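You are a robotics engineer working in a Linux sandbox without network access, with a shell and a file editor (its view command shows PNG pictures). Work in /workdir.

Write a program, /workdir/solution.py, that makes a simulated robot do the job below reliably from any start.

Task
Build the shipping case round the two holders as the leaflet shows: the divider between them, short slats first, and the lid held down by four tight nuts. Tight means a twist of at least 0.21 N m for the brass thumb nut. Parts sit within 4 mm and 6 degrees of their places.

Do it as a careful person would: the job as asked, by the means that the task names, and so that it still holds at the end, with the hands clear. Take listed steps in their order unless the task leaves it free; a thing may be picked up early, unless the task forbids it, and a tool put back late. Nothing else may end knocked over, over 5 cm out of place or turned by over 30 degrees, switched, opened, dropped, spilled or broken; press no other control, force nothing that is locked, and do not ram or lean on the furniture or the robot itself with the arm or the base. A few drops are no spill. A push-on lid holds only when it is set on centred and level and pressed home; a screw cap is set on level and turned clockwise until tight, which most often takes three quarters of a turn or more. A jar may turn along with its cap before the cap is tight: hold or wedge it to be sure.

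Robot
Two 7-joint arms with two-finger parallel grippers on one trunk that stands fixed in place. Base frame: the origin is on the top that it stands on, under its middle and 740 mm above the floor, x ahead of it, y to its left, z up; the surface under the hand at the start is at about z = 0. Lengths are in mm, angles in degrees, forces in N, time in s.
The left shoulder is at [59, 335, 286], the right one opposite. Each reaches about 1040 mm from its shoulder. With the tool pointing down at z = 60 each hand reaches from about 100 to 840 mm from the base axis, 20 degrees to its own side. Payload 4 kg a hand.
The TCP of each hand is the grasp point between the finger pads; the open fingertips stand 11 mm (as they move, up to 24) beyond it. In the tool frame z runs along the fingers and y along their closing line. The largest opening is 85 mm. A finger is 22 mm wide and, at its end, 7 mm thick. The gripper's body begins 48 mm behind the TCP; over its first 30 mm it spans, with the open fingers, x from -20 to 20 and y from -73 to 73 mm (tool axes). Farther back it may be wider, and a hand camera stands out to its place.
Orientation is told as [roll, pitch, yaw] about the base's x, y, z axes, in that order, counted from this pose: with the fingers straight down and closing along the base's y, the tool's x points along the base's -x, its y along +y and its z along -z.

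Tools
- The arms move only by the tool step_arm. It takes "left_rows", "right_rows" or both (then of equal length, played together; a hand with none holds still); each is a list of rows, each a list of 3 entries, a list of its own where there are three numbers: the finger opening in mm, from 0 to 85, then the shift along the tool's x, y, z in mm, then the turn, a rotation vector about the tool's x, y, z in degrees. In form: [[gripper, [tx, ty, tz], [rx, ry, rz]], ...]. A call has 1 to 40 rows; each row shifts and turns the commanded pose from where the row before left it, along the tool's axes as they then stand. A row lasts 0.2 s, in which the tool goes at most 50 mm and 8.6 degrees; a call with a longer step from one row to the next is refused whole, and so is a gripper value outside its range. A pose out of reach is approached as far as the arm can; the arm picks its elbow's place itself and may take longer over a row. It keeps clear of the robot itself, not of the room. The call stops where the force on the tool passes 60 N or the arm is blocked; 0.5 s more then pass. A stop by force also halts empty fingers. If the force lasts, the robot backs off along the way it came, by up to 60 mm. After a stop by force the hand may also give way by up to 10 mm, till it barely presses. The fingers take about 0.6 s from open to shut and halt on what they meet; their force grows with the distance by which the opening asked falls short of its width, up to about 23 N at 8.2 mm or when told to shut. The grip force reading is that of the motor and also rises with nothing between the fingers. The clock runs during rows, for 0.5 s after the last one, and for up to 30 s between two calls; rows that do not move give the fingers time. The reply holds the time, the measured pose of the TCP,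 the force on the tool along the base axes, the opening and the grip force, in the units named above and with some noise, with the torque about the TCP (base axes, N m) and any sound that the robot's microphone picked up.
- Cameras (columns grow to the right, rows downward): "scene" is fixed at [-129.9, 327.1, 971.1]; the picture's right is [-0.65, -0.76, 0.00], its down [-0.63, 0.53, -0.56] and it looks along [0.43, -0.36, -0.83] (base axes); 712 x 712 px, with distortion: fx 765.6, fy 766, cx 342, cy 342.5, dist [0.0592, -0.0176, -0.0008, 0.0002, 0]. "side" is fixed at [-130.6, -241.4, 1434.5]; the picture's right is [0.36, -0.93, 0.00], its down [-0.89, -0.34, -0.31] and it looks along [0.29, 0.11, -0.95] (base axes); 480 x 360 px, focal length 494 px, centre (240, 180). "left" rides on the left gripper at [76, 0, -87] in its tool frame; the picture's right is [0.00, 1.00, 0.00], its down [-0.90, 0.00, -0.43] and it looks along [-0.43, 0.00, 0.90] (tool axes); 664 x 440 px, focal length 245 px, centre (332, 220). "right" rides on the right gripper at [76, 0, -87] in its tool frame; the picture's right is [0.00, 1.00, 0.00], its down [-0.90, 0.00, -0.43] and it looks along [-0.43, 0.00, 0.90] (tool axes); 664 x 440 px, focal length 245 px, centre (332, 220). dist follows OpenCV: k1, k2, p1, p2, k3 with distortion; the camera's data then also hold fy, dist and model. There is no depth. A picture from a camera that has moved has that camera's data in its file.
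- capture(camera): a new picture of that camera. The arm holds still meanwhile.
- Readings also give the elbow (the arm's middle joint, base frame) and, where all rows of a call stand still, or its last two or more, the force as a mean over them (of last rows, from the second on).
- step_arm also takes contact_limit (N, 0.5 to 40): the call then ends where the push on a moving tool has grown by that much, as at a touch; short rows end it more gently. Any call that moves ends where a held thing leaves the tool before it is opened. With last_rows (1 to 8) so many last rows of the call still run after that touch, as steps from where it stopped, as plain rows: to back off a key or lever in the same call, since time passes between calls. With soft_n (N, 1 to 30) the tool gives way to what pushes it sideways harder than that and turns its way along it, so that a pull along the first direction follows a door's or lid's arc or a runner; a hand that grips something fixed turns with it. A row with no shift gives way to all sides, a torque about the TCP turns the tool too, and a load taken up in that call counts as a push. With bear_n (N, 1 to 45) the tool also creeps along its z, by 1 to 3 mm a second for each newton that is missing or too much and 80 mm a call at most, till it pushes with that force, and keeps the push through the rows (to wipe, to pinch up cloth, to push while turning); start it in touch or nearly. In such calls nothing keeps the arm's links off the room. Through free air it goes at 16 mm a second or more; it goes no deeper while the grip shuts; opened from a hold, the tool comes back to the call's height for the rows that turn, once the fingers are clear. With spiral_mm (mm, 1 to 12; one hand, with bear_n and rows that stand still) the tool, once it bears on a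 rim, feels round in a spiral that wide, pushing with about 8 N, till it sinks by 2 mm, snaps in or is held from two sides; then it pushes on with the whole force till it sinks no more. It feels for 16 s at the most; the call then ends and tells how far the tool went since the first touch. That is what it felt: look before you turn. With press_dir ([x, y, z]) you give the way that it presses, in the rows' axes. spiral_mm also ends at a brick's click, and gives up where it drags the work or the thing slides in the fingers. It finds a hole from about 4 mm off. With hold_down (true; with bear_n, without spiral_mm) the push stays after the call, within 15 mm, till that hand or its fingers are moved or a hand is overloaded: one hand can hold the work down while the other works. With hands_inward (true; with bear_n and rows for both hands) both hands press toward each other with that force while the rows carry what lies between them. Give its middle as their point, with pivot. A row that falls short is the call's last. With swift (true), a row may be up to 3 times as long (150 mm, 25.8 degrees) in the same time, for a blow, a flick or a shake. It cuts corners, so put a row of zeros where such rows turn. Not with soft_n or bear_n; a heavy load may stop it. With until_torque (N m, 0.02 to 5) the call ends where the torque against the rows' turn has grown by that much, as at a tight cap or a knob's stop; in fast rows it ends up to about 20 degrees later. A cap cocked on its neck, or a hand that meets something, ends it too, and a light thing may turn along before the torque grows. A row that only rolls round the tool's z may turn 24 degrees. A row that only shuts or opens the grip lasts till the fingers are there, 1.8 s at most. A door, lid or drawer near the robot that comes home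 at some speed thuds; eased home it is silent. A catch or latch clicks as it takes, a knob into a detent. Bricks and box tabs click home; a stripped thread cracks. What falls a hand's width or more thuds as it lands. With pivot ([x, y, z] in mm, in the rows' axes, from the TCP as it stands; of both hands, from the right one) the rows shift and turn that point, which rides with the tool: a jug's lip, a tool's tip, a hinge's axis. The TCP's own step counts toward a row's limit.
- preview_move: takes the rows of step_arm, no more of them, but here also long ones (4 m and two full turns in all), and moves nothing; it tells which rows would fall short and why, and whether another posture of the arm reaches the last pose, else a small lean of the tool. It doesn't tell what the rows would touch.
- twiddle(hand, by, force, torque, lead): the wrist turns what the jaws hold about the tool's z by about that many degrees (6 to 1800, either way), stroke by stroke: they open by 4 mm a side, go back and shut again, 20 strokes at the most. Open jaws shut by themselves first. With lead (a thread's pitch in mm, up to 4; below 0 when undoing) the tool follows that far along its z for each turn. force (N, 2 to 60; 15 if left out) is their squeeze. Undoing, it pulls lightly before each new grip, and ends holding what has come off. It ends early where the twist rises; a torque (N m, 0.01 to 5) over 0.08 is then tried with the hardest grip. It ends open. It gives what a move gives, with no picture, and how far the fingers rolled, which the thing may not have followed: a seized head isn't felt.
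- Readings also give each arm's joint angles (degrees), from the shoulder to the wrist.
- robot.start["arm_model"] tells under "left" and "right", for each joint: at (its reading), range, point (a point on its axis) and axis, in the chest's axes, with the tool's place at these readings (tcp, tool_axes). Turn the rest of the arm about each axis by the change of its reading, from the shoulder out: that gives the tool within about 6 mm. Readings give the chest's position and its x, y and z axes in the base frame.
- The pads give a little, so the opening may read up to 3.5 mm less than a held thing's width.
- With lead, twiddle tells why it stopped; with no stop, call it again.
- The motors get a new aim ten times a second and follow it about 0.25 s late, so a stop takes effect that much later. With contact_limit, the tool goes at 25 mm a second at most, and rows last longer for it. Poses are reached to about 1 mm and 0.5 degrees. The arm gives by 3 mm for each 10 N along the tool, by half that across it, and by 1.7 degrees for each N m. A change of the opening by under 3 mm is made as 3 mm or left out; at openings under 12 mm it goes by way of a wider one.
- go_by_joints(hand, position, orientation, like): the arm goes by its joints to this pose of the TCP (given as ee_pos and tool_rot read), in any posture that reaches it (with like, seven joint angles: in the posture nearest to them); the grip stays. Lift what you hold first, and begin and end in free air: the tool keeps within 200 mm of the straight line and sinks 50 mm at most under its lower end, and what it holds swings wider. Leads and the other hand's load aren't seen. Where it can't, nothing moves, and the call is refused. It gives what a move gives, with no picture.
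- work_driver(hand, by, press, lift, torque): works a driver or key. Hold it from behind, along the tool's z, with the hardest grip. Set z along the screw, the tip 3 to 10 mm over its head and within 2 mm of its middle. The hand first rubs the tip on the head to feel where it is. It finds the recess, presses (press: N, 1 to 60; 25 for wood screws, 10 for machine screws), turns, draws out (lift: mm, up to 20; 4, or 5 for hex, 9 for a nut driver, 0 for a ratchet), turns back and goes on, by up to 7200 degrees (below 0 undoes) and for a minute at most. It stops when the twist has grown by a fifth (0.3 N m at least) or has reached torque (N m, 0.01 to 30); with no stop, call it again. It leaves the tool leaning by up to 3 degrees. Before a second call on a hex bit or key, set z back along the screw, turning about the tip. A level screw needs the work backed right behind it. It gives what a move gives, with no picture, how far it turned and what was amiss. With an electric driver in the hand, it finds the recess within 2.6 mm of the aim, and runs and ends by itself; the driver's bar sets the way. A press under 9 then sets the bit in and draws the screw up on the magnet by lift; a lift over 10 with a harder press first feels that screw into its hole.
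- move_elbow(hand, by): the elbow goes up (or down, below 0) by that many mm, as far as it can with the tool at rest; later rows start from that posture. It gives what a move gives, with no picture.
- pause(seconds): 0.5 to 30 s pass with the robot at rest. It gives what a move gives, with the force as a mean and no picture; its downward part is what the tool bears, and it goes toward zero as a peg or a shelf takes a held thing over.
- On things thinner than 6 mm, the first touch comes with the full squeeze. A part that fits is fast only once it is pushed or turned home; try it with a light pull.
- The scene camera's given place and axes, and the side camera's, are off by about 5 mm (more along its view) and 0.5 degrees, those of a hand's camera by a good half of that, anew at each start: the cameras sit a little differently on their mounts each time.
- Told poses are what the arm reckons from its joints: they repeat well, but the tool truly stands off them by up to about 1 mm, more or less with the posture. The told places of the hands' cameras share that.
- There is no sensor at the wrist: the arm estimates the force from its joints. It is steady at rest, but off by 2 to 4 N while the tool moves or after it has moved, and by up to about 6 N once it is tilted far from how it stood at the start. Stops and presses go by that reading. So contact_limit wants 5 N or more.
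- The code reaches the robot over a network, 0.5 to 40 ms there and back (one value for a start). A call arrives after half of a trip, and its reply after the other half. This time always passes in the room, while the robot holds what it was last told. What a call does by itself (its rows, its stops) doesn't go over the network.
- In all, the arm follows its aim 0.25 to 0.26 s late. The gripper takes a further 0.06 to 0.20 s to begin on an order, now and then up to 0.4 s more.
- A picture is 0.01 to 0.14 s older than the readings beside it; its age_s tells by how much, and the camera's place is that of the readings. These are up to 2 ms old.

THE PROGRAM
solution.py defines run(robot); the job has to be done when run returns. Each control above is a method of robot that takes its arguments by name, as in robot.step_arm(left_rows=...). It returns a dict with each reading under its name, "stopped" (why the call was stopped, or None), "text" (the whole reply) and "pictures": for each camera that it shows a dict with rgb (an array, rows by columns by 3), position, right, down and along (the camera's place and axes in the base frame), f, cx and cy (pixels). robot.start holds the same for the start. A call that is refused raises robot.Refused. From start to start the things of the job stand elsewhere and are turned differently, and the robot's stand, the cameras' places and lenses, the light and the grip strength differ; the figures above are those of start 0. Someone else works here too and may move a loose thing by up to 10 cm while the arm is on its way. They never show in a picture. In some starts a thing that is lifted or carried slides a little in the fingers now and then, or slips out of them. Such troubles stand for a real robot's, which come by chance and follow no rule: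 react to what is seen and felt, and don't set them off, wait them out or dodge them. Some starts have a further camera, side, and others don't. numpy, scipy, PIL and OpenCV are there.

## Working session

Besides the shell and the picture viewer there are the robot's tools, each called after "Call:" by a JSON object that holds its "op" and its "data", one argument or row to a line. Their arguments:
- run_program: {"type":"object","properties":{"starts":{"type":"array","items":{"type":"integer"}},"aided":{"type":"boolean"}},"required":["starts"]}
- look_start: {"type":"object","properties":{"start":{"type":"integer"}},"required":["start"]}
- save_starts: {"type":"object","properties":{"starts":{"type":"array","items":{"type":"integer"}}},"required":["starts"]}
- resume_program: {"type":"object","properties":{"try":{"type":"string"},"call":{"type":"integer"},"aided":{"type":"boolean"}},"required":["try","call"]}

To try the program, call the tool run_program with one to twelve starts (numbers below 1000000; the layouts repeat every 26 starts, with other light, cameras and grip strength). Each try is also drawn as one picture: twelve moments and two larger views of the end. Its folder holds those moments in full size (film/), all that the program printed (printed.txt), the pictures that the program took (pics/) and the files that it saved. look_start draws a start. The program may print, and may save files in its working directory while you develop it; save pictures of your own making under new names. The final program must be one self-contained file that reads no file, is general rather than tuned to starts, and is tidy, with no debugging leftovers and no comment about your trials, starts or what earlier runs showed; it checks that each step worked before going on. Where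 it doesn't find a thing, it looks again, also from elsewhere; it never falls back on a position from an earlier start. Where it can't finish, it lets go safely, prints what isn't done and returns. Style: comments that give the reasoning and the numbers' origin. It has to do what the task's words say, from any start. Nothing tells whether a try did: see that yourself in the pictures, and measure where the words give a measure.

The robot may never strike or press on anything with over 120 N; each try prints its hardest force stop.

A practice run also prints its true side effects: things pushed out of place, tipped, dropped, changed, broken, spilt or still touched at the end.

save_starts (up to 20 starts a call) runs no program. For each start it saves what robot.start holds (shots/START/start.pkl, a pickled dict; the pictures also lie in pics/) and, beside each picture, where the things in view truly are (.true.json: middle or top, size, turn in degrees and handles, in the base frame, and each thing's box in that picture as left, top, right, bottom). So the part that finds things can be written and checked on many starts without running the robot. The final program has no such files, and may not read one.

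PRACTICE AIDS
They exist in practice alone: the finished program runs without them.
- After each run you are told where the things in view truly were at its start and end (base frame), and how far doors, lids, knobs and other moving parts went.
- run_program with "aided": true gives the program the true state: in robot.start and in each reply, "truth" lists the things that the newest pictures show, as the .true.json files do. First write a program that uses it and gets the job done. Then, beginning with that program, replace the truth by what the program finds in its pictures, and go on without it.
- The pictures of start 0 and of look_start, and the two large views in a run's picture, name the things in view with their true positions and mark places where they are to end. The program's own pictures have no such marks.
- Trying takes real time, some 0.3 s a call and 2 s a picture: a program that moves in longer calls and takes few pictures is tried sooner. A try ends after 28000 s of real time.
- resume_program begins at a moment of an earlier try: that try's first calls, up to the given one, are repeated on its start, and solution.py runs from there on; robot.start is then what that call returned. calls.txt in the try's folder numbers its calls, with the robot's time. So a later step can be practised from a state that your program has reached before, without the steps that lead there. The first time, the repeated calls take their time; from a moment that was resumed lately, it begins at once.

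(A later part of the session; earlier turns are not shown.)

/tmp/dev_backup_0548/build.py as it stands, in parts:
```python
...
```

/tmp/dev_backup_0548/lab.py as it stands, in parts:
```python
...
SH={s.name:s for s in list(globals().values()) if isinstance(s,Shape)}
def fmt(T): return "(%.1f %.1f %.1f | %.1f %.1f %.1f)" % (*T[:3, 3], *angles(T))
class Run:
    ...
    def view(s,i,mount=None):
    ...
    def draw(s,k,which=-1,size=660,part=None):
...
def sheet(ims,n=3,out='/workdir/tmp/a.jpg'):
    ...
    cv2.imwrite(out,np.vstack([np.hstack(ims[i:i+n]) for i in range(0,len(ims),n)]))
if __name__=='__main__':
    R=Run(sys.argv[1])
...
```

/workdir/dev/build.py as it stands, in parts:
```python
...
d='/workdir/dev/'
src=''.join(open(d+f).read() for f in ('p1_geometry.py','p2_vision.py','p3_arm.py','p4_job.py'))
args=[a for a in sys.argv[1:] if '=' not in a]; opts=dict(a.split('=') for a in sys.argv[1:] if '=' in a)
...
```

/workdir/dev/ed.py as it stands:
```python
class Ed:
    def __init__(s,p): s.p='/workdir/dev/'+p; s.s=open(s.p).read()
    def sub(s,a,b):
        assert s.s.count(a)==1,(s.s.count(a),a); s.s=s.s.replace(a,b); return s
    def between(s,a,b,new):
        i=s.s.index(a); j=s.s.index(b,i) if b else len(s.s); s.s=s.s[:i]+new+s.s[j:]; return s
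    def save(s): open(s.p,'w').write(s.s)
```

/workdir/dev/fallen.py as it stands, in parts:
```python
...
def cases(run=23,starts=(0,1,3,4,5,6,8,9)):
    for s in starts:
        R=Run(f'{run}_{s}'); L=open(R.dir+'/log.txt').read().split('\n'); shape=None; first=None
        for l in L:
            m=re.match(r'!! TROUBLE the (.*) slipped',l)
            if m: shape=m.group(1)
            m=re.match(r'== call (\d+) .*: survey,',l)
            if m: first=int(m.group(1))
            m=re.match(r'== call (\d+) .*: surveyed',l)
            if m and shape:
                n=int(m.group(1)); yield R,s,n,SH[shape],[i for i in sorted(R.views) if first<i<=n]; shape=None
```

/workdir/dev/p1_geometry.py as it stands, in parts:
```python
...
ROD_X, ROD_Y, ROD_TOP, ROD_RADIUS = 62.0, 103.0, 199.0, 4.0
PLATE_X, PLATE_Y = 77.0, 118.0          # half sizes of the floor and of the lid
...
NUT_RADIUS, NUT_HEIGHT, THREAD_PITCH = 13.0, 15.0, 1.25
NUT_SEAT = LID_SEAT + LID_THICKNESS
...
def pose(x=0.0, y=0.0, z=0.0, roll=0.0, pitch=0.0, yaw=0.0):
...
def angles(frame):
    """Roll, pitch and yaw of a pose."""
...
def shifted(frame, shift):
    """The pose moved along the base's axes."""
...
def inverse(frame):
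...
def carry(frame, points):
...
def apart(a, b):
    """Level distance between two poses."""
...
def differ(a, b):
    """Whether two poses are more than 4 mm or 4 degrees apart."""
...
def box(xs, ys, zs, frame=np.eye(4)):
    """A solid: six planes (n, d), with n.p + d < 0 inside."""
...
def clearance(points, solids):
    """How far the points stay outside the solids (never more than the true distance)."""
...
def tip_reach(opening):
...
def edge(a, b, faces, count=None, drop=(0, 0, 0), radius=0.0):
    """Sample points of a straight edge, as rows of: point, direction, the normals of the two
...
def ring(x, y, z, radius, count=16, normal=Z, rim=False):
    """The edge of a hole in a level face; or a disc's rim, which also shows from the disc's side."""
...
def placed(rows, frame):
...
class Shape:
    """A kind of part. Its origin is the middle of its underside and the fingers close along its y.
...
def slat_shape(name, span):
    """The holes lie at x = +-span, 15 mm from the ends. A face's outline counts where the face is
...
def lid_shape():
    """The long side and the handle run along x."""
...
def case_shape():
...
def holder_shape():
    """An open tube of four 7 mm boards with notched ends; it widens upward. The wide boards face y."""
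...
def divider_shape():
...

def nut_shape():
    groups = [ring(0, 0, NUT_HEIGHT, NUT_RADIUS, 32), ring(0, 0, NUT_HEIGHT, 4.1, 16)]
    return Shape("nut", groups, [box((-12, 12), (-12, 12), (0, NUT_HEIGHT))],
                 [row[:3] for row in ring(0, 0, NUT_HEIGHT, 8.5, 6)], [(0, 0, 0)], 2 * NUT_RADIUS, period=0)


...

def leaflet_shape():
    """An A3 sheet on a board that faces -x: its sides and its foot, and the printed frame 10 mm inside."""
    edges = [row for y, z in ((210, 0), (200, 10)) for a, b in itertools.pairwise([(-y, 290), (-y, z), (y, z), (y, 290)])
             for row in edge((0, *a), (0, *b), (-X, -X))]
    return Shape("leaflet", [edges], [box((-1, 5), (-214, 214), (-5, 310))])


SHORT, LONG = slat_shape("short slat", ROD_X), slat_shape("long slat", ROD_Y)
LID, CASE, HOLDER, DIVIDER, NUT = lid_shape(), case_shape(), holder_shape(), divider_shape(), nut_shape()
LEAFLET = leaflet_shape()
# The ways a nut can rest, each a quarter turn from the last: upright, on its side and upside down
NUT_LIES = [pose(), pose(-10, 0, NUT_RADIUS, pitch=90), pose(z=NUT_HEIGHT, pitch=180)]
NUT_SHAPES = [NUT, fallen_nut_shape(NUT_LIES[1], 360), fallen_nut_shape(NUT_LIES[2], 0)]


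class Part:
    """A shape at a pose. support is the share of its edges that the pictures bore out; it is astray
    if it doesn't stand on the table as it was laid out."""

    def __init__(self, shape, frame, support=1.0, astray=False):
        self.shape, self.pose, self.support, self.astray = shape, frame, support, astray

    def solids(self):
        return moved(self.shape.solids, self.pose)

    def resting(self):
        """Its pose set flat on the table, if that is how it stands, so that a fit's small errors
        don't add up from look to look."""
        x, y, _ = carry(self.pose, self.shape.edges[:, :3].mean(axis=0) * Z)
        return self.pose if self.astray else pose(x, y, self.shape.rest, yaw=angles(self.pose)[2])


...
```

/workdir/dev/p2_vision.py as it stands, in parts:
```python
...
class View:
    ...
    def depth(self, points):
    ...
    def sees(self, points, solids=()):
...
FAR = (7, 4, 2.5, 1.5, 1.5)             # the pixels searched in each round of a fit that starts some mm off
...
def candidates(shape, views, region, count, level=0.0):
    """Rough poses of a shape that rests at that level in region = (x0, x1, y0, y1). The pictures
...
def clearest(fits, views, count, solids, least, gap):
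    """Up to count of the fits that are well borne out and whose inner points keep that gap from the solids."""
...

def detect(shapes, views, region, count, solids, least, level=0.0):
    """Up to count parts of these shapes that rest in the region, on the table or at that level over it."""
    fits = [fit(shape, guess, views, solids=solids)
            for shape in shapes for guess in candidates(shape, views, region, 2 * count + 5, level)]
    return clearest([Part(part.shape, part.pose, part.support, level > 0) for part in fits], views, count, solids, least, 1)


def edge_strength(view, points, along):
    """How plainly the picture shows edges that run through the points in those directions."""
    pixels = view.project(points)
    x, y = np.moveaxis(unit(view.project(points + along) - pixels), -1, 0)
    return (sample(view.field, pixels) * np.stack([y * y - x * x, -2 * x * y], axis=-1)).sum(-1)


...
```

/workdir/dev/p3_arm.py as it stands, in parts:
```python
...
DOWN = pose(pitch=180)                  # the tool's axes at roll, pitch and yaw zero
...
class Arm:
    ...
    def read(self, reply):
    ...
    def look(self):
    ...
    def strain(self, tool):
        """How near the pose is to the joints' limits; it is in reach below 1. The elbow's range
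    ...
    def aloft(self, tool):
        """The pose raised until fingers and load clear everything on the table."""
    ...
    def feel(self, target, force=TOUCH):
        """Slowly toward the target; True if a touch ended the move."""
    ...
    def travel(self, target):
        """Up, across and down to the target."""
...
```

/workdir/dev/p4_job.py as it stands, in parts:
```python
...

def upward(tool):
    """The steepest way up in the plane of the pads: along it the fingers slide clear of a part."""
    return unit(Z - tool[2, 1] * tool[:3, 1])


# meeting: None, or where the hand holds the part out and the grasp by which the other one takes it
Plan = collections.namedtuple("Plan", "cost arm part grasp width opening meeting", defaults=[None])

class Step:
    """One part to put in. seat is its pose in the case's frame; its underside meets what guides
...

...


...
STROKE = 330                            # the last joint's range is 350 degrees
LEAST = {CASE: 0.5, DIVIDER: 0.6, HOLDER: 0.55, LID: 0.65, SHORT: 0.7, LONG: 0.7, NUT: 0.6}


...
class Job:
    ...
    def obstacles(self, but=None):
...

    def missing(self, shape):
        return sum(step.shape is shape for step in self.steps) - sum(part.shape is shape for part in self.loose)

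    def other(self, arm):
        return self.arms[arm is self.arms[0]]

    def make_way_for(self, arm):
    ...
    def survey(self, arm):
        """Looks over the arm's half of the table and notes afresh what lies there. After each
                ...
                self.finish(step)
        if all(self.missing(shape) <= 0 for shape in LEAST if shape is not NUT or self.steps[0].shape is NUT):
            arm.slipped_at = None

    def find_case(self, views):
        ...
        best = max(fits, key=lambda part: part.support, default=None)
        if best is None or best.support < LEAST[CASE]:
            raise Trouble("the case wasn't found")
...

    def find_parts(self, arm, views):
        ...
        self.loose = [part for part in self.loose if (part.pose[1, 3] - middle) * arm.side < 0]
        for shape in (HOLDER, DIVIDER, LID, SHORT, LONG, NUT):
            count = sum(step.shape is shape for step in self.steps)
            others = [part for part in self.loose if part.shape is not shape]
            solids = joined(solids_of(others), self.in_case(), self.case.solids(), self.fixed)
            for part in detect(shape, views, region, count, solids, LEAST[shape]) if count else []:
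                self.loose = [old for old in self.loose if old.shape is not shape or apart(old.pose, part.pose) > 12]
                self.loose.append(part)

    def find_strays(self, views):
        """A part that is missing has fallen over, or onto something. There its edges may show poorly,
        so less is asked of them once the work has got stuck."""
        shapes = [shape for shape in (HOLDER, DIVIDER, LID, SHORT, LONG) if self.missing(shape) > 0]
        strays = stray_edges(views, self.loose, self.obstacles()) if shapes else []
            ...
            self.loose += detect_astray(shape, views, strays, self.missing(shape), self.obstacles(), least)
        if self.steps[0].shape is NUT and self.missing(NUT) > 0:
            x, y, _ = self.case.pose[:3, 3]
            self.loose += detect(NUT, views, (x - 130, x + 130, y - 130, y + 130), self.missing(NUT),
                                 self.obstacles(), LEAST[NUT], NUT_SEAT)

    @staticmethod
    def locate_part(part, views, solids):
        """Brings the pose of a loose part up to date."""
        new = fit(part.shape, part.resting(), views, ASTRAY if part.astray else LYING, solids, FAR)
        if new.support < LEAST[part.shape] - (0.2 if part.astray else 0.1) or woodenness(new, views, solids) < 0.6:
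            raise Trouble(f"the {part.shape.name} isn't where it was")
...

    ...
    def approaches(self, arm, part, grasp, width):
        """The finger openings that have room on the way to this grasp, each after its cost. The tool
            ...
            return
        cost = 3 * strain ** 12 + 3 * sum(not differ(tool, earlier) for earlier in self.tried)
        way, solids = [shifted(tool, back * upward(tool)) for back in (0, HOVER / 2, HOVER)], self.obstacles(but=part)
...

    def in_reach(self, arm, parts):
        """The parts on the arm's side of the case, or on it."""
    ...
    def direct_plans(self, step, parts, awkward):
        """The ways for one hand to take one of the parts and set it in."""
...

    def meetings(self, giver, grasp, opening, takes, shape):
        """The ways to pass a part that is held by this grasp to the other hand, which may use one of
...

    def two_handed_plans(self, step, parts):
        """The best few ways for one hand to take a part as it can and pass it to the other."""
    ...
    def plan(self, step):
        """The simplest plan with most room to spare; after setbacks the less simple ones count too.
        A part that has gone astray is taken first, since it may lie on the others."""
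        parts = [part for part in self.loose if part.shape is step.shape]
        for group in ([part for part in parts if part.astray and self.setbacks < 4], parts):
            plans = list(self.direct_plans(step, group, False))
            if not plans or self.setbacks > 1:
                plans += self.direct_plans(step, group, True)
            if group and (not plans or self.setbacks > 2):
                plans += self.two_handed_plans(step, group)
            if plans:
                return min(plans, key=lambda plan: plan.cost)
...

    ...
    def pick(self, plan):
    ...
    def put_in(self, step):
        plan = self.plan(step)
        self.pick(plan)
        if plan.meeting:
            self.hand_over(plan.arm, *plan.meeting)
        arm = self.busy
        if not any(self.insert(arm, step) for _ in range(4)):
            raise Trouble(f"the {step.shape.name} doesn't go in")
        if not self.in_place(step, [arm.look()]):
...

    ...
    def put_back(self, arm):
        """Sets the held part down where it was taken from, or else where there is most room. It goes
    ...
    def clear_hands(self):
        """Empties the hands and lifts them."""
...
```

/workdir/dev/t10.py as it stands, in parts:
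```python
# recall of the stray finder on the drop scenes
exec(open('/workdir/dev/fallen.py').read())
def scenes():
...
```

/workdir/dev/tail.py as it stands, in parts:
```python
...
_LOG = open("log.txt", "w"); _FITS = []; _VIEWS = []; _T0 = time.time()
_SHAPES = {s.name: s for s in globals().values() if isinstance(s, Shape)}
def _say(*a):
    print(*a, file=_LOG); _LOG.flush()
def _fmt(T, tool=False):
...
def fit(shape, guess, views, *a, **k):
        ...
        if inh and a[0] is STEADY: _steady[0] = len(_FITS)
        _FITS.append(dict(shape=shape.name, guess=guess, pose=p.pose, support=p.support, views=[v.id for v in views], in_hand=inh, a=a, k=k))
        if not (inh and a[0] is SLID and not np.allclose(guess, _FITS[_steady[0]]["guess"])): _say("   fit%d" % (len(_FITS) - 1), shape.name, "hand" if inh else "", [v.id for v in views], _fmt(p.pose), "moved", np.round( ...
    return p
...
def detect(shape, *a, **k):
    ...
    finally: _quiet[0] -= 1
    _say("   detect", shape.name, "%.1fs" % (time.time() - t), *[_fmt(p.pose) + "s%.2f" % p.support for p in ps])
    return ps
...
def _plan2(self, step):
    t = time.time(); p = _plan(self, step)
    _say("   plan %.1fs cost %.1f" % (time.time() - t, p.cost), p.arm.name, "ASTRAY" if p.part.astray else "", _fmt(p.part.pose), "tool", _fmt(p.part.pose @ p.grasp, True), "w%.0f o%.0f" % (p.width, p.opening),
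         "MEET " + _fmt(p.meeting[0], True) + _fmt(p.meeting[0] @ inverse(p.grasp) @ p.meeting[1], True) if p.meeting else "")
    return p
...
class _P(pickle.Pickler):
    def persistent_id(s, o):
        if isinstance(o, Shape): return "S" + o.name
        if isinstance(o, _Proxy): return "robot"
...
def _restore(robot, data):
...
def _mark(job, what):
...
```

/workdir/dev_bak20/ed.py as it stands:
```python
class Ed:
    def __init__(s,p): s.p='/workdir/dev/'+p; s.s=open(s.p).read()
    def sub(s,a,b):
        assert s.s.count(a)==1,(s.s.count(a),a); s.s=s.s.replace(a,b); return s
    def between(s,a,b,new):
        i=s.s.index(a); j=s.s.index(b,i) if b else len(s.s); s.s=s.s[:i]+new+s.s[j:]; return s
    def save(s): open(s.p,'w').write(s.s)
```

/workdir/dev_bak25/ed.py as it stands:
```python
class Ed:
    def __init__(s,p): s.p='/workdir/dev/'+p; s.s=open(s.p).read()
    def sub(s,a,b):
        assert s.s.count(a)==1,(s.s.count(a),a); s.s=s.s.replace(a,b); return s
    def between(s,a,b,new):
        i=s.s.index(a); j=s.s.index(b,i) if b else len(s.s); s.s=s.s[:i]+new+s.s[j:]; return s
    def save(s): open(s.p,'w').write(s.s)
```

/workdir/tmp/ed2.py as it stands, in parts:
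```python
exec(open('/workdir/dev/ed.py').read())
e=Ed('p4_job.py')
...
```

```bash
cd /workdir && python3 - <<'E'
exec(open('/workdir/dev/ed.py').read())
e=Ed('p4_job.py')
e.sub('''def upward(tool):''','''def tipping_grasps(shape):
    """Tool poses, with costs, by which a fallen nut can be set down a quarter turn nearer to upright.
    The tool leans one way to take it and the other way to set it down; both times a corner of the
    pads is 2 mm over the table."""
    middle = carry(NUT_LIES[NUT_SHAPES.index(shape) - 1], 10 * Z)[2]        # the disc's height afterwards
    for yaw, (lean, flip) in itertools.product(range(0, 1 if shape.period else 360, 20), ((60, 0), (50, 0), (40, 180), (30, 180))):
        after, before = 2 + 11 * np.cos(np.radians(lean)), 2 + 11 * np.sin(np.radians(lean))
        tip = pose(yaw=yaw) @ pose(after - middle, 0, before, pitch=lean)
        yield tip @ pose(z=tip_reach(shape.width), yaw=flip) @ DOWN, (60 - lean) / 20


def upward(tool):''')
e.sub("- sum(part.shape is shape for part in self.loose)","- len(self.lying(shape))")
e.sub('''    def missing(self, shape):''','''    def lying(self, shape):
        return [part for part in self.loose if part.shape.name == shape.name]

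    def missing(self, shape):''')
e.sub('''            others = [part for part in self.loose if part.shape is not shape]
''','''            others = [part for part in self.loose if part not in self.lying(shape)]
            shapes = NUT_SHAPES if shape is NUT and self.lid_is_on() else [shape]
''').sub('''detect(shape, views, region, count, solids, LEAST[shape]) if count else []:
                self.loose = [old for old in self.loose if old.shape is not shape or apart(old.pose, part.pose) > 12]
''','''detect(shapes, views, region, count, solids, LEAST[shape.name]) if count else []:
                self.loose = [old for old in self.loose if old in others or apart(old.pose, part.pose) > 12]
''')
e.sub('''    def other(self, arm):''','''    def lid_is_on(self):
        return any(part.shape is LID for part in self.built)

    def other(self, arm):''')
e.sub('''        if self.steps[0].shape is NUT and self.missing(NUT) > 0:
            x, y, _ = self.case.pose[:3, 3]
            self.loose += detect(NUT, views, (x - 130, x + 130, y - 130, y + 130), self.missing(NUT),
                                 self.obstacles(), LEAST[NUT], NUT_SEAT)
''','''        if self.lid_is_on() and self.missing(NUT) > 0:
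            x, y, _ = self.case.pose[:3, 3]
            self.loose += detect(NUT_SHAPES, views, (x - PLATE_X, x + PLATE_X, y - PLATE_Y, y + PLATE_Y), self.missing(NUT),
                                 self.obstacles(), LEAST["nut"], NUT_SEAT)
''')
e.sub("if all(self.missing(shape) <= 0 for shape in LEAST if shape is not NUT or self.steps[0].shape is NUT):","if all(self.missing(shape) <= 0 for shape in ([NUT] if self.lid_is_on() else BOARDS)):")
e.sub("for shape in (HOLDER, DIVIDER, LID, SHORT, LONG, NUT):","for shape in BOARDS + [NUT]:")
e.sub("shapes = [shape for shape in (HOLDER, DIVIDER, LID, SHORT, LONG) if","shapes = [shape for shape in BOARDS if")
e.sub('''LEAST = {CASE: 0.5, DIVIDER: 0.6, HOLDER: 0.55, LID: 0.65, SHORT: 0.7, LONG: 0.7, NUT: 0.6}
''','''BOARDS = [HOLDER, DIVIDER, LID, SHORT, LONG]        # the tall ones are looked for first, since they hide the others
# The share of its edges that has to show for a part to count as found
LEAST = {"case": 0.5, "divider": 0.6, "holder": 0.55, "lid": 0.65, "short slat": 0.7, "long slat": 0.7, "nut": 0.6}
''')
e.s=e.s.replace("LEAST[CASE]",'LEAST["case"]').replace("LEAST[NUT]",'LEAST["nut"]').replace("LEAST[shape]","LEAST[shape.name]").replace("LEAST[part.shape]","LEAST[part.shape.name]")
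e.sub("cost = 3 * strain ** 12 + 3 * sum(not differ(tool, earlier) for earlier in self.tried)",
"cost = 3 * strain ** 12 + sum(3 * (not differ(tool, earlier)) + (apart(tool, earlier) < 20) / 2 for earlier in self.tried)")
e.sub('''    def meetings(self''','''    def tipping_plans(self, nuts):
        """The ways to take one of the nuts that don't lie upright."""
        for arm in self.arms:
            for nut in self.in_reach(arm, nuts):
                for grasp, cost in tipping_grasps(nut.shape):
                    for more, opening in self.approaches(arm, nut, grasp, NUT.width):
                        yield Plan(3 + cost + more, arm, nut, grasp, NUT.width, opening)

    def meetings(self''')
e.sub('''        parts = [part for part in self.loose if part.shape is step.shape]
        for group in ([part for part in parts if part.astray and self.setbacks < 4], parts):
            plans = list(self.direct_plans(step, group, False))
            if not plans or self.setbacks > 1:
                plans += self.direct_plans(step, group, True)
            if group and (not plans or self.setbacks > 2):
                plans += self.two_handed_plans(step, group)
''','''        parts = self.lying(step.shape)
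        for group in ([part for part in parts if part.astray and self.setbacks < 4], parts):
            ready = [part for part in group if part.shape is step.shape]
            plans = list(self.direct_plans(step, ready, False))
            if not plans or self.setbacks > 1:
                plans += self.direct_plans(step, ready, True)
            if ready and (not plans or self.setbacks > 2):
                plans += self.two_handed_plans(step, ready)
            plans += self.tipping_plans([part for part in group if part not in ready])
''')
e.sub('''        plan = self.plan(step)
        self.pick(plan)
        if plan.meeting:
''','''        plan = self.plan(step)
        self.pick(plan)
        if plan.part.shape is not step.shape:
            self.tip(plan.arm)
            return self.put_in(step)
        if plan.meeting:
''')
e.sub('''    @staticmethod
    def holds_fast(arm):''','''    def tip(self, arm):
        """Sets the fallen nut in the fingers down a quarter turn nearer to upright."""
        k = NUT_SHAPES.index(arm.load.shape)
        spin = pose(yaw=angles(arm.load.pose @ DOWN)[2])
        arm.load = Part(NUT_SHAPES[k - 1], arm.load.pose @ NUT_LIES[k] @ inverse(NUT_LIES[k - 1]))
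        self.taken_from = None
        self.clear_hands()

    @staticmethod
    def holds_fast(arm):''')
e.save()
E
grep -n "put_back" -A16 dev/p4_job.py | head -40
```

```text
652:    def put_back(self, arm):
653-        """Sets the held part down where it was taken from, or else where there is most room. It goes
654-        down slowly all the way, since it may hang otherwise than is thought."""
655-        self.make_way_for(arm)
656-        places = [self.taken_from] if self.taken_from is not None else [
657-            pose(x, y * arm.side, yaw=yaw) for x in range(250, 551, 50) for y in range(200, 551, 50) for yaw in range(0, 360, 90)]
658-        solids, bulk = self.obstacles(), arm.bulk()
659-        tool = max((place @ inverse(arm.load.pose) for place in places),
660-                   key=lambda tool: (arm.strain(tool) < 0.95, clearance(carry(tool, bulk), solids)))
661-        arm.travel(arm.aloft(tool))
662-        self.awaited = None
663-        arm.feel(shifted(tool, -2 * Z))
664-        arm.load = None
665-
666-    def clear_hands(self):
667-        """Empties the hands and lifts them."""
668-        for arm in self.arms:
--
670:                self.put_back(arm)
671-            if arm.grip == 0:
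672-                arm.set_grip(min(arm.opening + 9, 85))
673-            if differ(arm.tool, arm.aloft(arm.tool)):
674-                arm.move(arm.aloft(arm.tool))
675-
676-    def attempt(self):
677-        """Does the next step, after a new look round if one is due."""
678-        try:
679-            self.clear_hands()
680-            while self.stale:
681-                self.survey(self.stale[0])
682-                self.stale = [arm for arm in self.stale if arm is not self.busy]
683-            step = self.steps[0]
684-            if isinstance(step, Tightening):
685-                self.tighten(step)
686-            else:
```

```bash
cd /workdir && python3 - <<'E'
exec(open('/workdir/dev/ed.py').read())
e=Ed('p4_job.py')
e.between('def tipping_grasps(','def upward(','''def tipping_grasps(shape):
    """The ways to grip a fallen nut so that it can be set down a quarter turn nearer to upright: the tool's
    pose, a cost, and the nut as it is to rest then, both posed in its present frame. The tool leans one way
    to take it and the other way to set it down; both times a corner of the pads is 2 mm over the table."""
    k = NUT_SHAPES.index(shape)
    for yaw in range(0, 1 if shape.period else 360, 20):
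        tipped = Part(NUT_SHAPES[k - 1], pose(yaw=yaw) @ NUT_LIES[k] @ inverse(NUT_LIES[k - 1]))
        for lean, flip in ((60, 0), (50, 0), (40, 180), (30, 180)):
            after, before = 2 + 11 * np.cos(np.radians(lean)), 2 + 11 * np.sin(np.radians(lean))
            tip = pose(yaw=yaw) @ pose(after - carry(NUT_LIES[k - 1], 10 * Z)[2], 0, before, pitch=lean)
            yield tip @ pose(z=tip_reach(shape.width), yaw=flip) @ DOWN, (60 - lean) / 20, tipped


''')
e.between('# meeting: None','class Step:','''# meeting: where the hand holds the part out and the grasp by which the other one takes it, if it changes hands;
# tipped: how it is set down again, if it is a fallen nut
Plan = collections.namedtuple("Plan", "cost arm part grasp width opening meeting tipped", defaults=[None, None])


''')
e.sub("for grasp, cost in tipping_grasps(nut.shape):","for grasp, cost, tipped in tipping_grasps(nut.shape):").sub("grasp, NUT.width, opening)","grasp, NUT.width, opening, tipped=tipped)")
e.sub('''        if plan.part.shape is not step.shape:
            self.tip(plan.arm)
            return self.put_in(step)
''','''        while plan.tipped:
            plan.arm.load, self.taken_from = Part(plan.tipped.shape, plan.arm.load.pose @ plan.tipped.pose), None
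            self.loose.append(self.put_back(plan.arm))
            self.clear_hands()
            plan = self.plan(step)
            self.pick(plan)
''')
e.between('    def tip(self, arm):','    @staticmethod\n    def holds_fast','')
e.between('    def put_back(','    def clear_hands','''    def put_back(self, arm):
        """Sets the held part down where it was taken from, or else where there is most room, and gives it as
        it then lies. It goes down slowly all the way, since it may hang otherwise than is thought."""
        self.make_way_for(arm)
        solids, bulk, load = self.obstacles(), arm.bulk(), arm.load

        def merit(place):
            tool = place @ inverse(load.pose)
            return clearance(carry(tool, bulk), solids) - 300 * max(arm.strain(tool), arm.strain(arm.aloft(tool))) ** 8

        place = self.taken_from if self.taken_from is not None else max(
            (pose(x, y * arm.side, yaw=yaw) for x in range(250, 551, 60) for y in range(200, 501, 60)
             for yaw in range(0, 360, 45)), key=merit)
        arm.travel(arm.aloft(place @ inverse(load.pose)))
        self.awaited = None
        arm.feel(shifted(place @ inverse(load.pose), -2 * Z))
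        arm.load = None
        return Part(load.shape, place)

''')
e.save()
t=Ed('tail.py')
t.sub('''_SHAPES = {s.name: s for s in globals().values() if isinstance(s, Shape)}''','''_SHAPES = {s.name: s for s in globals().values() if isinstance(s, Shape)}
_SHAPES.update(nut1=NUT_SHAPES[1], nut2=NUT_SHAPES[2]); _KEY = {id(s): k for k, s in _SHAPES.items()}
def _nm(s): return _KEY.get(id(s), s.name)''')
t.sub("dict(shape=shape.name, guess","dict(shape=_nm(shape), guess").sub('(len(_FITS) - 1), shape.name,','(len(_FITS) - 1), _nm(shape),')
t.sub('''_say("   detect", shape.name, "%.1fs" % (time.time() - t), *[_fmt(p.pose) + "s%.2f" % p.support for p in ps])''','''_say("   detect", shape[0].name, "%.1fs" % (time.time() - t), *[_nm(p.shape)[3:4].strip("rgdi") + _fmt(p.pose) + "s%.2f" % p.support for p in ps])''')
t.sub('return "S" + o.name','return "S" + _nm(o)').sub('''p.arm.name, "ASTRAY" if''','''p.arm.name, _nm(p.part.shape), "ASTRAY" if''')
t.save()
Ed('lab.py').sub("def fmt(T)","SH.update(nut1=NUT_SHAPES[1],nut2=NUT_SHAPES[2])\ndef fmt(T)").save()
E
cat > tmp/n3.py <<'E'
exec(open('/workdir/dev/fallen.py').read())
def surveys(name,first):
    R=Run(name); M=[(int(m.group(1)),m.group(2)) for m in re.finditer(r'== call (\d+) real \d+s: (\w+)',open(R.dir+'/log.txt').read())]
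    for (a,w),(b,_) in zip(M,M[1:]):
        if w=='survey' and a>=first: yield R,a,b,[i for i in sorted(R.views) if a<i<=b]
if __name__=='__main__':
 for name,first in [a.split(':') for a in sys.argv[1:]]:
  for R,a,b,ids in surveys(name,int(first)):
    job=_restore(None,R.states[b]); views=[R.view(i) for i in ids]; arm=[x for x in job.arms if x.name==R.views[ids[0]]['hand']][0]
    if not job.lid_is_on(): continue
    job.loose=[]; t=time.time(); job.find_parts(arm,views); n=len(job.loose); job.find_strays(views)
    print(name,a,arm.name,len(ids),'%.1fs'%(time.time()-t),*['%d%s s%.2f'%(NUT_SHAPES.index(p.shape),fmt(p.pose),p.support) for p in job.loose],flush=True)
    if len(sys.argv)<3 or 1:
      for p in job.loose: print('      ',[ '%.2f@%.1f'%((q:=fit(s,p.resting(),views,reaches=FAR)).support,q.pose[2,3]) for s in NUT_SHAPES],end='')
      print()
E
python3 tmp/n3.py 25_7:436 25_22:393
```

```text
25_7 436 right 6 3.1s 0(403.2 -380.7 0.1 | -0.0 -0.0 0.0) s0.85 0(374.0 -460.6 -0.2 | 0.0 -0.0 0.0) s0.84
       ['0.85@0.1', '0.40@-1.4', '0.54@2.5']       ['0.84@-0.2', '0.37@-1.3', '0.52@1.8']
25_7 449 left 6 2.9s 0(471.1 291.9 -0.0 | -0.0 -0.0 -0.0) s0.94 0(497.5 339.5 -0.3 | 0.0 0.0 -0.0) s0.83 1(416.6 -75.3 182.0 | -0.0 0.0 1.8) s0.60
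       ['0.94@-0.0', '0.34@-0.6', '0.54@2.7']       ['0.83@-0.3', '0.31@-0.1', '0.50@1.4']       ['0.30@181.9', '0.47@181.9', '0.23@181.6']
25_7 474 right 12 5.2s 0(373.6 -460.7 -0.5 | -0.0 0.0 0.0) s0.83 0(373.4 -347.7 -4.0 | -0.0 0.0 0.0) s0.70
       ['0.83@-0.5', '0.37@-1.9', '0.53@2.9']       ['0.69@-4.0', '0.37@-4.3', '0.63@-0.2']
25_7 526 right 6 2.6s 0(373.5 -348.0 -3.0 | 0.0 0.0 0.0) s0.72
       ['0.72@-3.0', '0.39@-1.3', '0.65@-0.6']
25_7 543 right 6 2.5s 0(373.2 -347.8 -3.2 | -0.0 0.0 0.0) s0.69 1(416.5 -84.9 181.8 | -0.0 0.0 0.5) s0.63
       ['0.69@-3.2', '0.37@-0.3', '0.66@-0.5']       ['0.27@180.9', '0.37@181.9', '0.31@181.6']
25_7 555 left 6 2.8s 0(471.3 292.1 0.6 | -0.0 0.0 0.0) s0.90 0(498.0 339.6 -0.2 | -0.0 0.0 0.0) s0.80
       ['0.90@0.6', '0.40@-0.9', '0.59@3.2']       ['0.80@-0.2', '0.30@-0.2', '0.52@1.7']
25_7 574 right 5 2.4s 2(373.3 -347.9 -0.8 | -0.0 -0.0 0.4) s0.69
       ['0.68@-2.3', '0.32@-0.4', '0.68@-0.8']
25_7 584 left 6 3.1s 0(471.1 292.0 -0.3 | -0.0 0.0 -0.0) s0.97 0(497.6 339.5 0.0 | -0.0 0.0 -0.0) s0.85
       ['0.97@-0.3', '0.34@-0.7', '0.54@3.1']       ['0.85@0.0', '0.30@-0.5', '0.56@2.6']
25_7 603 right 6 2.8s 0(373.6 -347.7 -2.8 | 0.0 0.0 -0.0) s0.73
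       ['0.73@-2.8', '0.34@-1.2', '0.68@-0.4']
25_7 615 left 6 2.3s 0(471.0 292.1 -0.9 | -0.0 0.0 0.0) s0.82 0(497.7 339.7 -1.4 | 0.0 0.0 -0.0) s0.75
       ['0.82@-0.9', '0.34@-0.1', '0.56@1.5']       ['0.76@-1.4', '0.32@-0.2', '0.47@0.5']
25_7 634 right 6 2.1s 0(374.0 -347.7 -2.8 | -0.0 0.0 0.0) s0.70
       ['0.70@-2.8', '0.38@-1.0', '0.66@-0.2']
25_7 646 left 5 2.8s 0(497.6 339.7 0.1 | -0.0 0.0 -0.0) s0.89 0(471.1 292.2 0.1 | 0.0 0.0 -0.0) s0.86
       ['0.89@0.1', '0.30@-0.6', '0.51@2.1']       ['0.87@0.1', '0.35@-0.3', '0.49@2.2']
25_7 665 right 6 2.8s 0(373.8 -347.8 -2.0 | -0.0 0.0 0.0) s0.65
       ['0.65@-2.0', '0.34@-1.4', '0.63@-0.1']
25_7 677 left 6 2.8s 0(471.1 292.2 0.2 | -0.0 0.0 -0.0) s0.88 0(497.8 339.5 0.3 | 0.0 0.0 0.0) s0.82
       ['0.88@0.2', '0.40@-0.2', '0.47@3.2']       ['0.82@0.3', '0.38@-0.2', '0.52@3.0']
25_22 393 right 6 2.9s 0(428.2 -452.8 -0.2 | 0.0 0.0 -0.0) s0.98 0(558.3 -408.5 -0.5 | 0.0 -0.0 -0.0) s0.93
       ['0.98@-0.2', '0.34@-0.3', '0.57@1.9']       ['0.93@-0.5', '0.38@-1.2', '0.61@2.4']
25_22 405 left 6 2.8s 0(570.9 300.0 0.0 | 0.0 0.0 0.0) s0.92 0(434.7 496.5 0.4 | 0.0 0.0 -0.0) s0.90
       ['0.92@0.1', '0.34@0.3', '0.50@1.2']       ['0.90@0.4', '0.41@-0.5', '0.54@0.8']
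25_22 429 right 12 5.3s 0(430.1 -453.3 0.1 | 0.0 0.0 -0.0) s0.99 0(558.2 -408.5 0.3 | -0.0 -0.0 -0.0) s0.92
       ['0.99@0.1', '0.40@-0.7', '0.59@3.6']       ['0.92@0.3', '0.37@-0.2', '0.59@3.6']
25_22 510 left 12 4.3s 0(434.9 496.6 -0.1 | 0.0 0.0 -0.0) s0.88 0(571.0 299.5 0.1 | -0.0 0.0 -0.0) s0.85
       ['0.88@-0.1', '0.42@-1.2', '0.55@2.8']       ['0.85@0.1', '0.36@-0.1', '0.50@3.3']
25_22 544 left 12 5.7s 0(570.9 299.5 0.2 | 0.0 0.0 -0.0) s0.82
       ['0.82@0.2', '0.34@-0.8', '0.49@3.0']
25_22 568 right 6 2.9s 1(391.7 58.0 182.1 | -0.0 0.0 -0.9) s0.68
       ['0.21@182.1', '0.34@182.1', '0.35@182.0']
25_22 604 left 12 4.1s 0(473.8 501.3 -4.4 | 0.0 -0.0 -0.0) s0.61
       ['0.62@-4.4', '0.36@-1.4', '0.56@-0.8']
25_22 633 left 6 2.7s

25_22 645 right 6 2.8s

25_22 658 right 5 2.1s

25_22 668 left 6 2.5s

25_22 681 left 6 2.7s

25_22 693 right 6 2.8s

25_22 706 right 6 2.8s

25_22 718 left 5 1.8s 0(473.4 499.7 -0.6 | 0.0 -0.0 -0.0) s0.65
       ['0.65@-0.6', '0.39@-0.1', '0.59@-0.2']
25_22 774 left 6 2.4s

25_22 786 right 6 2.8s
```

```bash
cd /workdir && cat > tmp/n4.py <<'E'
import sys; sys.argv=['']; __name__='x'
exec(open('/workdir/tmp/n3.py').read())
F=dict(rimlow=(ring(0,0,0,13.3,24,-Z,True)),**{'rim%.1f_%.1f'%(z,r):ring(0,0,z,r,24) for z in (9.5,10.2,11) for r in (12.8,13.3)},**{'hole%.1f_%.1f'%(z,r):ring(0,0,z,r,16) for z in (14,15) for r in (4.1,4.5,5)},**{'col%.1f_%.1f'%(z,r):ring(0,0,z,r,16) for z in (10,15) for r in (8.5,9)},flank=[r for s in (-1,1) for r in edge((0,0,0),(0,0,10),(Z,Z),3,radius=s*13.3)])
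for name,first,P,hand in (('25_7',474,(373.5,-347.8),'right'),('25_22',544,(473.8,501.0),'left')):
    R=Run(name); V=[R.view(i) for i in sorted(R.views) if first<i<first+160 and R.views[i]['hand']==hand]; p=np.array([[*P,8]]); V=[v for v in V if v.sees(p)[0]]
    T=fit(NUT_SHAPES[2],pose(*P),V).pose; print(name,fmt(T),len(V)); T[2,3]=0
    for k,rows in F.items():
        S=Shape('f',[rows]); out=[]
        for sel in ([v for v in V if v.depth(p)[0]<200],[v for v in V if v.depth(p)[0]>200]):
            out.append('%.2f'%fit(S,T,sel,(.001,)*6,reaches=(1.5,)).support)
        print('  ',k,*out)
E
python3 tmp/n4.py
```

```text
25_7 (373.1 -347.6 -0.5 | -0.0 0.0 -1.9) 51
   rimlow 0.71 0.39
   rim9.5_12.8 0.42 0.78
   rim9.5_13.3 0.85 0.84
   rim10.2_12.8 0.58 0.76
   rim10.2_13.3 0.82 0.82
   rim11.0_12.8 0.70 0.72
   rim11.0_13.3 0.78 0.77
   hole14.0_4.1 0.42 0.66
   hole14.0_4.5 0.66 0.84
   hole14.0_5.0 0.69 0.89
   hole15.0_4.1 0.28 0.63
   hole15.0_4.5 0.68 0.81
   hole15.0_5.0 0.74 0.87
   col10.0_8.5 0.42 0.19
   col10.0_9.0 0.34 0.17
   col15.0_8.5 0.41 0.18
   col15.0_9.0 0.39 0.20
   flank 0.83 0.82
25_22 (473.6 501.6 -0.1 | 0.1 0.0 2.3) 42
   rimlow 0.38 0.31
   rim9.5_12.8 0.33 0.61
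   rim9.5_13.3 0.58 0.68
   rim10.2_12.8 0.35 0.58
   rim10.2_13.3 0.62 0.61
   rim11.0_12.8 0.58 0.53
   rim11.0_13.3 0.71 0.52
   hole14.0_4.1 0.28 0.84
   hole14.0_4.5 0.34 0.86
   hole14.0_5.0 0.53 0.73
   hole15.0_4.1 0.75 0.79
   hole15.0_4.5 0.91 0.78
   hole15.0_5.0 0.44 0.68
   col10.0_8.5 0.22 0.16
   col10.0_9.0 0.16 0.15
   col15.0_8.5 0.38 0.29
   col15.0_9.0 0.28 0.29
   flank 0.33 0.72
```

```bash
cd /workdir && python3 - <<'E'
exec(open('/workdir/dev/ed.py').read())
e=Ed('p1_geometry.py')
e.between('def nut_shape(','def leaflet_shape(','''def nut_shapes():
    """A knurled disc on a collar of 18 by 5 mm, in each of NUT_LIES with the edges that then show well."""
    upright = [ring(0, 0, NUT_HEIGHT, NUT_RADIUS, 32), ring(0, 0, NUT_HEIGHT, 4.1, 16)]
    upside_down = [ring(0, 0, 5, 13.3, 32, -Z), ring(0, 0, 0.4, 4.6, 16, -Z)]
    on_side = (ring(0, 0, NUT_HEIGHT, 13.3, 24, rim=True) + ring(0, 0, 5, 13.3, 24, -Z, True) + ring(0, 0, 0, 9, 12, -Z, True)
               + ring(0, 0, NUT_HEIGHT, 4.1, 12) + ring(0, 0, 0.4, 4.6, 12, -Z))
    for side in (-1, 1):
        on_side += edge((0, 0, 5), (0, 0, NUT_HEIGHT), (Z, Z), 3, radius=side * 13.3)
    return [Shape("nut", [placed(rows, lie) for rows in groups], [box((-12, 12), (-12, 12), (0, NUT_HEIGHT), lie)],
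                  carry(lie, [row[:3] for row in ring(0, 0, z, 8.5, 6)]), [(0, 0, 0)], 2 * NUT_RADIUS, period=period)
            for lie, groups, z, period in zip(NUT_LIES, (upright, [on_side], upside_down), (NUT_HEIGHT, 10, 5), (0, 360, 0))]


''')
e.between('SHORT, LONG = slat','class Part:','''# The ways a nut can rest, each a quarter turn from the last: upright, on its side and upside down
NUT_LIES = [pose(), pose(-10, 0, NUT_RADIUS, pitch=90), pose(z=NUT_HEIGHT, pitch=180)]
NUT_SHAPES = nut_shapes()
NUT, SHORT, LONG = NUT_SHAPES[0], slat_shape("short slat", ROD_X), slat_shape("long slat", ROD_Y)
LID, CASE, HOLDER, DIVIDER, LEAFLET = lid_shape(), case_shape(), holder_shape(), divider_shape(), leaflet_shape()


''')
e.save()
e=Ed('p2_vision.py')
e.between('def detect(','def edge_strength(','''def detect(shapes, views, region, count, solids, least, level=0.0):
    """Up to count parts of these shapes that rest in the region, on the table or at that level over it.
    Heights come out right to 1.5 mm, so a fit that sinks or rises farther counts for less."""
    fits = []
    for shape in shapes:
        for guess in candidates(shape, views, region, 2 * count + 5, level):
            part = fit(shape, guess, views, solids=solids)
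            doubt = max(abs(part.pose[2, 3] - guess[2, 3]) - 1.5, 0) / 10
            fits.append(Part(shape, part.pose, part.support - doubt, level > 0))
    return clearest(fits, views, count, solids, least, 1)


''')
e.save()
E
cat > dev/e5.py <<'E'
# rights the fallen nut, with a survey after each quarter turn for data
def experiment(job):
    arm = job.arms[0]
    for k in range(3):
        job.setbacks = 1; arm.slipped_at = np.array([400., -350]); job.survey(arm); job.setbacks = 0
        job.loose = [p for p in job.loose if p.pose[1, 3] < -200]
        if k and not job.loose: job.loose = [last]
        _mark(job, "tip")
        plan = job.plan(job.steps[0])
        if not plan.tipped: break
        job.pick(plan); arm.look()
        arm.load, job.taken_from = Part(plan.tipped.shape, plan.arm.load.pose @ plan.tipped.pose), None
        last = job.put_back(arm); arm.look(); _say("   put", _nm(last.shape), _fmt(last.pose))
        job.clear_hands(); arm.look()
    job.put_in(job.steps[0])
E
sed -i 's/    if len(sys.argv)<3 or 1:/    if 0:/' tmp/n3.py; python3 tmp/n3.py 25_7:436 25_22:510 | cut -c1-200; python3 dev/build.py debug 25_7 521 exp=e5.py
```

```text
25_7 436 right 6 2.1s 0(403.2 -380.7 0.1 | -0.0 -0.0 0.0) s0.85 0(374.0 -460.6 -0.2 | 0.0 -0.0 0.0) s0.84
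25_7 449 left 6 2.7s 0(471.1 291.9 -0.0 | -0.0 -0.0 -0.0) s0.94 0(497.5 339.5 -0.3 | 0.0 0.0 -0.0) s0.83 1(416.5 -75.4 181.8 | -0.0 0.0 2.3) s0.72
25_7 474 right 12 5.7s 2(373.3 -347.6 -0.4 | -0.0 -0.0 -0.0) s0.87 0(373.6 -460.7 -0.5 | -0.0 0.0 0.0) s0.83
25_7 526 right 6 2.8s 2(373.2 -347.9 -0.5 | -0.0 -0.0 0.0) s0.89
25_7 543 right 6 2.6s 2(372.9 -347.6 -0.5 | -0.0 -0.0 0.0) s0.88 1(416.4 -84.7 181.6 | -0.0 0.0 0.0) s0.63
25_7 555 left 6 2.7s 0(471.3 292.1 0.6 | -0.0 0.0 0.0) s0.90 0(498.0 339.6 -0.2 | -0.0 0.0 0.0) s0.80 1(417.2 -77.1 182.2 | -0.0 0.0 2.2) s0.60
25_7 574 right 5 2.1s 2(373.3 -347.9 -0.6 | -0.0 -0.0 0.0) s0.94
25_7 584 left 6 2.8s 0(471.1 292.0 -0.3 | -0.0 0.0 -0.0) s0.97 0(497.6 339.5 0.0 | -0.0 0.0 -0.0) s0.85
25_7 603 right 6 2.1s 2(373.5 -347.8 -0.2 | -0.0 -0.0 0.0) s0.87
25_7 615 left 6 2.4s 0(471.0 292.1 -0.9 | -0.0 0.0 0.0) s0.82 0(497.7 339.7 -1.4 | 0.0 0.0 -0.0) s0.75
25_7 634 right 6 2.0s 2(373.7 -347.6 -0.1 | -0.0 -0.0 -0.0) s0.86
25_7 646 left 5 2.1s 0(497.6 339.7 0.1 | -0.0 0.0 -0.0) s0.89 0(471.1 292.2 0.1 | 0.0 0.0 -0.0) s0.86
25_7 665 right 6 2.6s 2(373.3 -347.7 0.0 | -0.0 -0.0 -0.0) s0.80
25_7 677 left 6 2.8s 0(471.1 292.2 0.2 | -0.0 0.0 -0.0) s0.88 0(497.8 339.5 0.3 | 0.0 0.0 0.0) s0.82
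25_22 510 left 12 4.6s 0(434.9 496.6 -0.1 | 0.0 0.0 -0.0) s0.88 0(571.0 299.5 0.1 | -0.0 0.0 -0.0) s0.85
25_22 544 left 12 4.0s 0(570.9 299.5 0.2 | 0.0 0.0 -0.0) s0.82 2(473.6 501.4 -1.2 | -0.0 -0.0 -0.0) s0.78
25_22 568 right 6 2.8s 1(391.6 58.0 182.1 | -0.0 0.0 -1.5) s0.72
25_22 604 left 12 4.3s 2(473.8 501.4 -1.2 | -0.0 -0.0 0.0) s0.79
25_22 633 left 6 2.4s 2(473.5 500.9 -0.2 | -0.0 -0.0 0.0) s0.76
25_22 645 right 6 2.7s
25_22 658 right 5 2.3s
25_22 668 left 6 2.4s 2(473.7 501.5 0.1 | -0.0 -0.0 0.0) s0.78
25_22 681 left 6 2.5s 2(473.5 501.3 -0.9 | 0.0 -0.0 0.0) s0.72
25_22 693 right 6 3.0s
25_22 706 right 6 2.6s
25_22 718 left 5 1.4s 2(473.2 501.2 -0.1 | -0.0 0.0 0.0) s0.85
25_22 774 left 6 2.9s 2(475.6 500.0 -1.0 | -0.0 0.0 0.0) s0.67
25_22 786 right 6 2.9s
1864 lines
```

Call:
{"op": "resume_program", "data": {
  "try": "025_start7",
  "call": 521
}}

```text
start 7: the program ran to its end; ended at 825 s after 30 calls; force stops 0; side effects: none; picture: runs/026_start7/film.png
truly, at the start (base frame, mm): case floor middle [405.0, -60.0, 99.0], turned -90.0 degrees; short slat middle [226.0, -231.0, 14.0], turned 0.0 degrees; short slat middle [199.0, -289.0, 14.0], turned -2.0 degrees; long slat middle [268.0, 132.0, 14.0], turned 3.0 degrees; long slat middle [300.0, 174.0, 14.0], turned 0.0 degrees; short slat middle [214.0, -345.0, 14.0], turned -2.0 degrees; short slat middle [241.0, -400.0, 14.0], turned 3.0 degrees; long slat middle [268.0, 227.0, 14.0], turned -3.0 degrees; long slat middle [288.0, 276.0, 14.0], turned 0.0 degrees; short slat middle [213.0, -447.0, 14.0], turned 6.0 degrees; short slat middle [262.0, -533.0, 14.0], turned -2.0 degrees; long slat middle [280.0, 328.0, 14.0], turned 1.0 degrees; long slat middle [237.0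, 389.0, 14.0], turned 11.0 degrees; waxed holder middle [404.0, -270.0, 79.0], turned -102.0 degrees; waxed holder middle [516.0, -396.0, 79.0], turned -115.0 degrees; card divider middle [459.0, 204.0, 76.0], turned -94.0 degrees
truly, at the end (base frame, mm): case floor middle [406.0, -60.0, 99.0], turned -90.0 degrees; short slat middle [406.0, 43.0, 26.0], turned -180.0 degrees; short slat middle [404.0, 43.0, 80.0], turned -180.0 degrees; long slat middle [343.0, -62.0, 107.0], turned 90.0 degrees; long slat middle [468.0, -60.0, 161.0], turned 90.0 degrees; short slat middle [406.0, -163.0, 26.0], turned 0.0 degrees; short slat middle [406.0, -163.0, 80.0], turned 0.0 degrees; long slat middle [344.0, -59.0, 161.0], turned 90.0 degrees; long slat middle [467.0, -61.0, 53.0], turned 91.0 degrees; short slat middle [406.0, -163.0, 134.0], turned 0.0 degrees; short slat middle [404.0, 43.0, 134.0], turned 1.0 degrees; long slat middle [344.0, -60.0, 53.0], turned 90.0 degrees; long slat middle [467.0, -61.0, 107.0], turned 90.0 degrees; waxed holder middle [405.0, -15.0, 91.0], turned -90.0 degrees; waxed holder middle [407.0, -106.0, 91.0], turned -89.0 degrees; card divider middle [408.0, -60.0, 82.0], turned 0.0 degrees
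Traceback (most recent call last):
  File "solution.py", line 1857, in run
    experiment(job)
    ~~~~~~~~~~^^^^^
  File "solution.py", line 1844, in experiment
    job.pick(plan); arm.look()
    ~~~~~~~~^^^^^^
  File "solution.py", line 1417, in pick
    self.seize(arm, part, plan.grasp, plan.width, upward(tool), self.obstacles())
    ~~~~~~~~~~^^^^^^^^^^^^^^^^^^^^^^^^^^^^^^^^^^^^^^^^^^^^^^^^^^^^^^^^^^^^^^^^^^^
  File "solution.py", line 1400, in seize
    self.locate_part(part, [arm.look()] + views[-1:], solids)
    ~~~~~~~~~~~~~~~~^^^^^^^^^^^^^^^^^^^^^^^^^^^^^^^^^^^^^^^^^
  File "solution.py", line 1222, in locate_part
    raise Trouble(f"the {part.shape.name} isn't where it was")
<run_path>.Trouble: the nut isn't where it was
end: real 992 s, robot 825 s, 551 calls, 3 steps left
```

```bash
cd /workdir && W=230 dev/lg 26_7 "detect nut" 0 14; python3 - <<'E'
exec(open('/workdir/dev/lab.py').read().split("if __name__")[0])
R=Run(26); n=len(R.fits); sheet([R.draw(n-4,-1,500),R.draw(n-3,-1,500),R.draw(n-1,0,500)]+[cv2.resize(R.view(i).rgb[...,::-1],(500,500)) for i in sorted(R.views)[-3:]],3)
E
```

```text
   detect nut 2.7s 2(373.2 -347.8 -0.0 | -0.0 -0.0 0.0)s0.85
== call 545 real 974s: tip
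   plan 0.7s cost 3.6 right nut2  (373.2 -347.8 -0.0 | -0.0 -0.0 0.0) tool (365.6 -361.0 23.5 | 0.1 60.0 -120.0) w26 o46 
#546 t821.0 right {32} [365.5, -361.1, 232.7] [-0.1, 59.8, -120.1] F [0.0, -1.3, -4.6] w 46.5 g0 q [-106, 68, -91, 128, 13, 41, 74]  
   fit0 nut2  [547] (373.1 -347.8 -0.1 | -0.0 -0.0 0.0) moved [-0.2, -0.1, -0.1, -0.0, -0.0, -0.0] s0.98
#548 t822.5 right {5} [365.6, -360.3, 64.7] [-0.2, 60.1, -120.2] F [-0.5, -0.4, -3.0] w 46.5 g0 q [-100, 84, -65, 129, 32, 27, 83]  
   fit1 nut2  [549] (372.8 -347.8 -0.6 | -0.0 0.0 0.0) moved [-0.2, 0.1, -0.6, -0.0, 0.0, 0.0] s0.61
   fit2 nut2  [547, 549] (373.1 -347.8 -0.7 | -0.0 0.0 0.0) moved [0.2, 0.0, -0.7, -0.0, 0.0, 0.0] s0.89
#550 t825.2 right {10, cl8} [365.5, -360.9, 23.2] [-0.3, 59.9, -120.2] F [1.8, -0.7, -1.5] w 46.5 g0 q [-99, 88, -59, 127, 35, 25, 86]  
   fit3 nut2  [551, 549] (373.0 -347.5 -1.4 | -0.0 0.0 0.0) moved [-0.0, 0.3, -1.4, -0.0, 0.0, -0.0] s0.49
!! TROUBLE the nut isn't where it was
Traceback (most recent call last):
  File "solution.py", line 1857, in run
    experiment(job)
    ~~~~~~~~~~^^^^^
```

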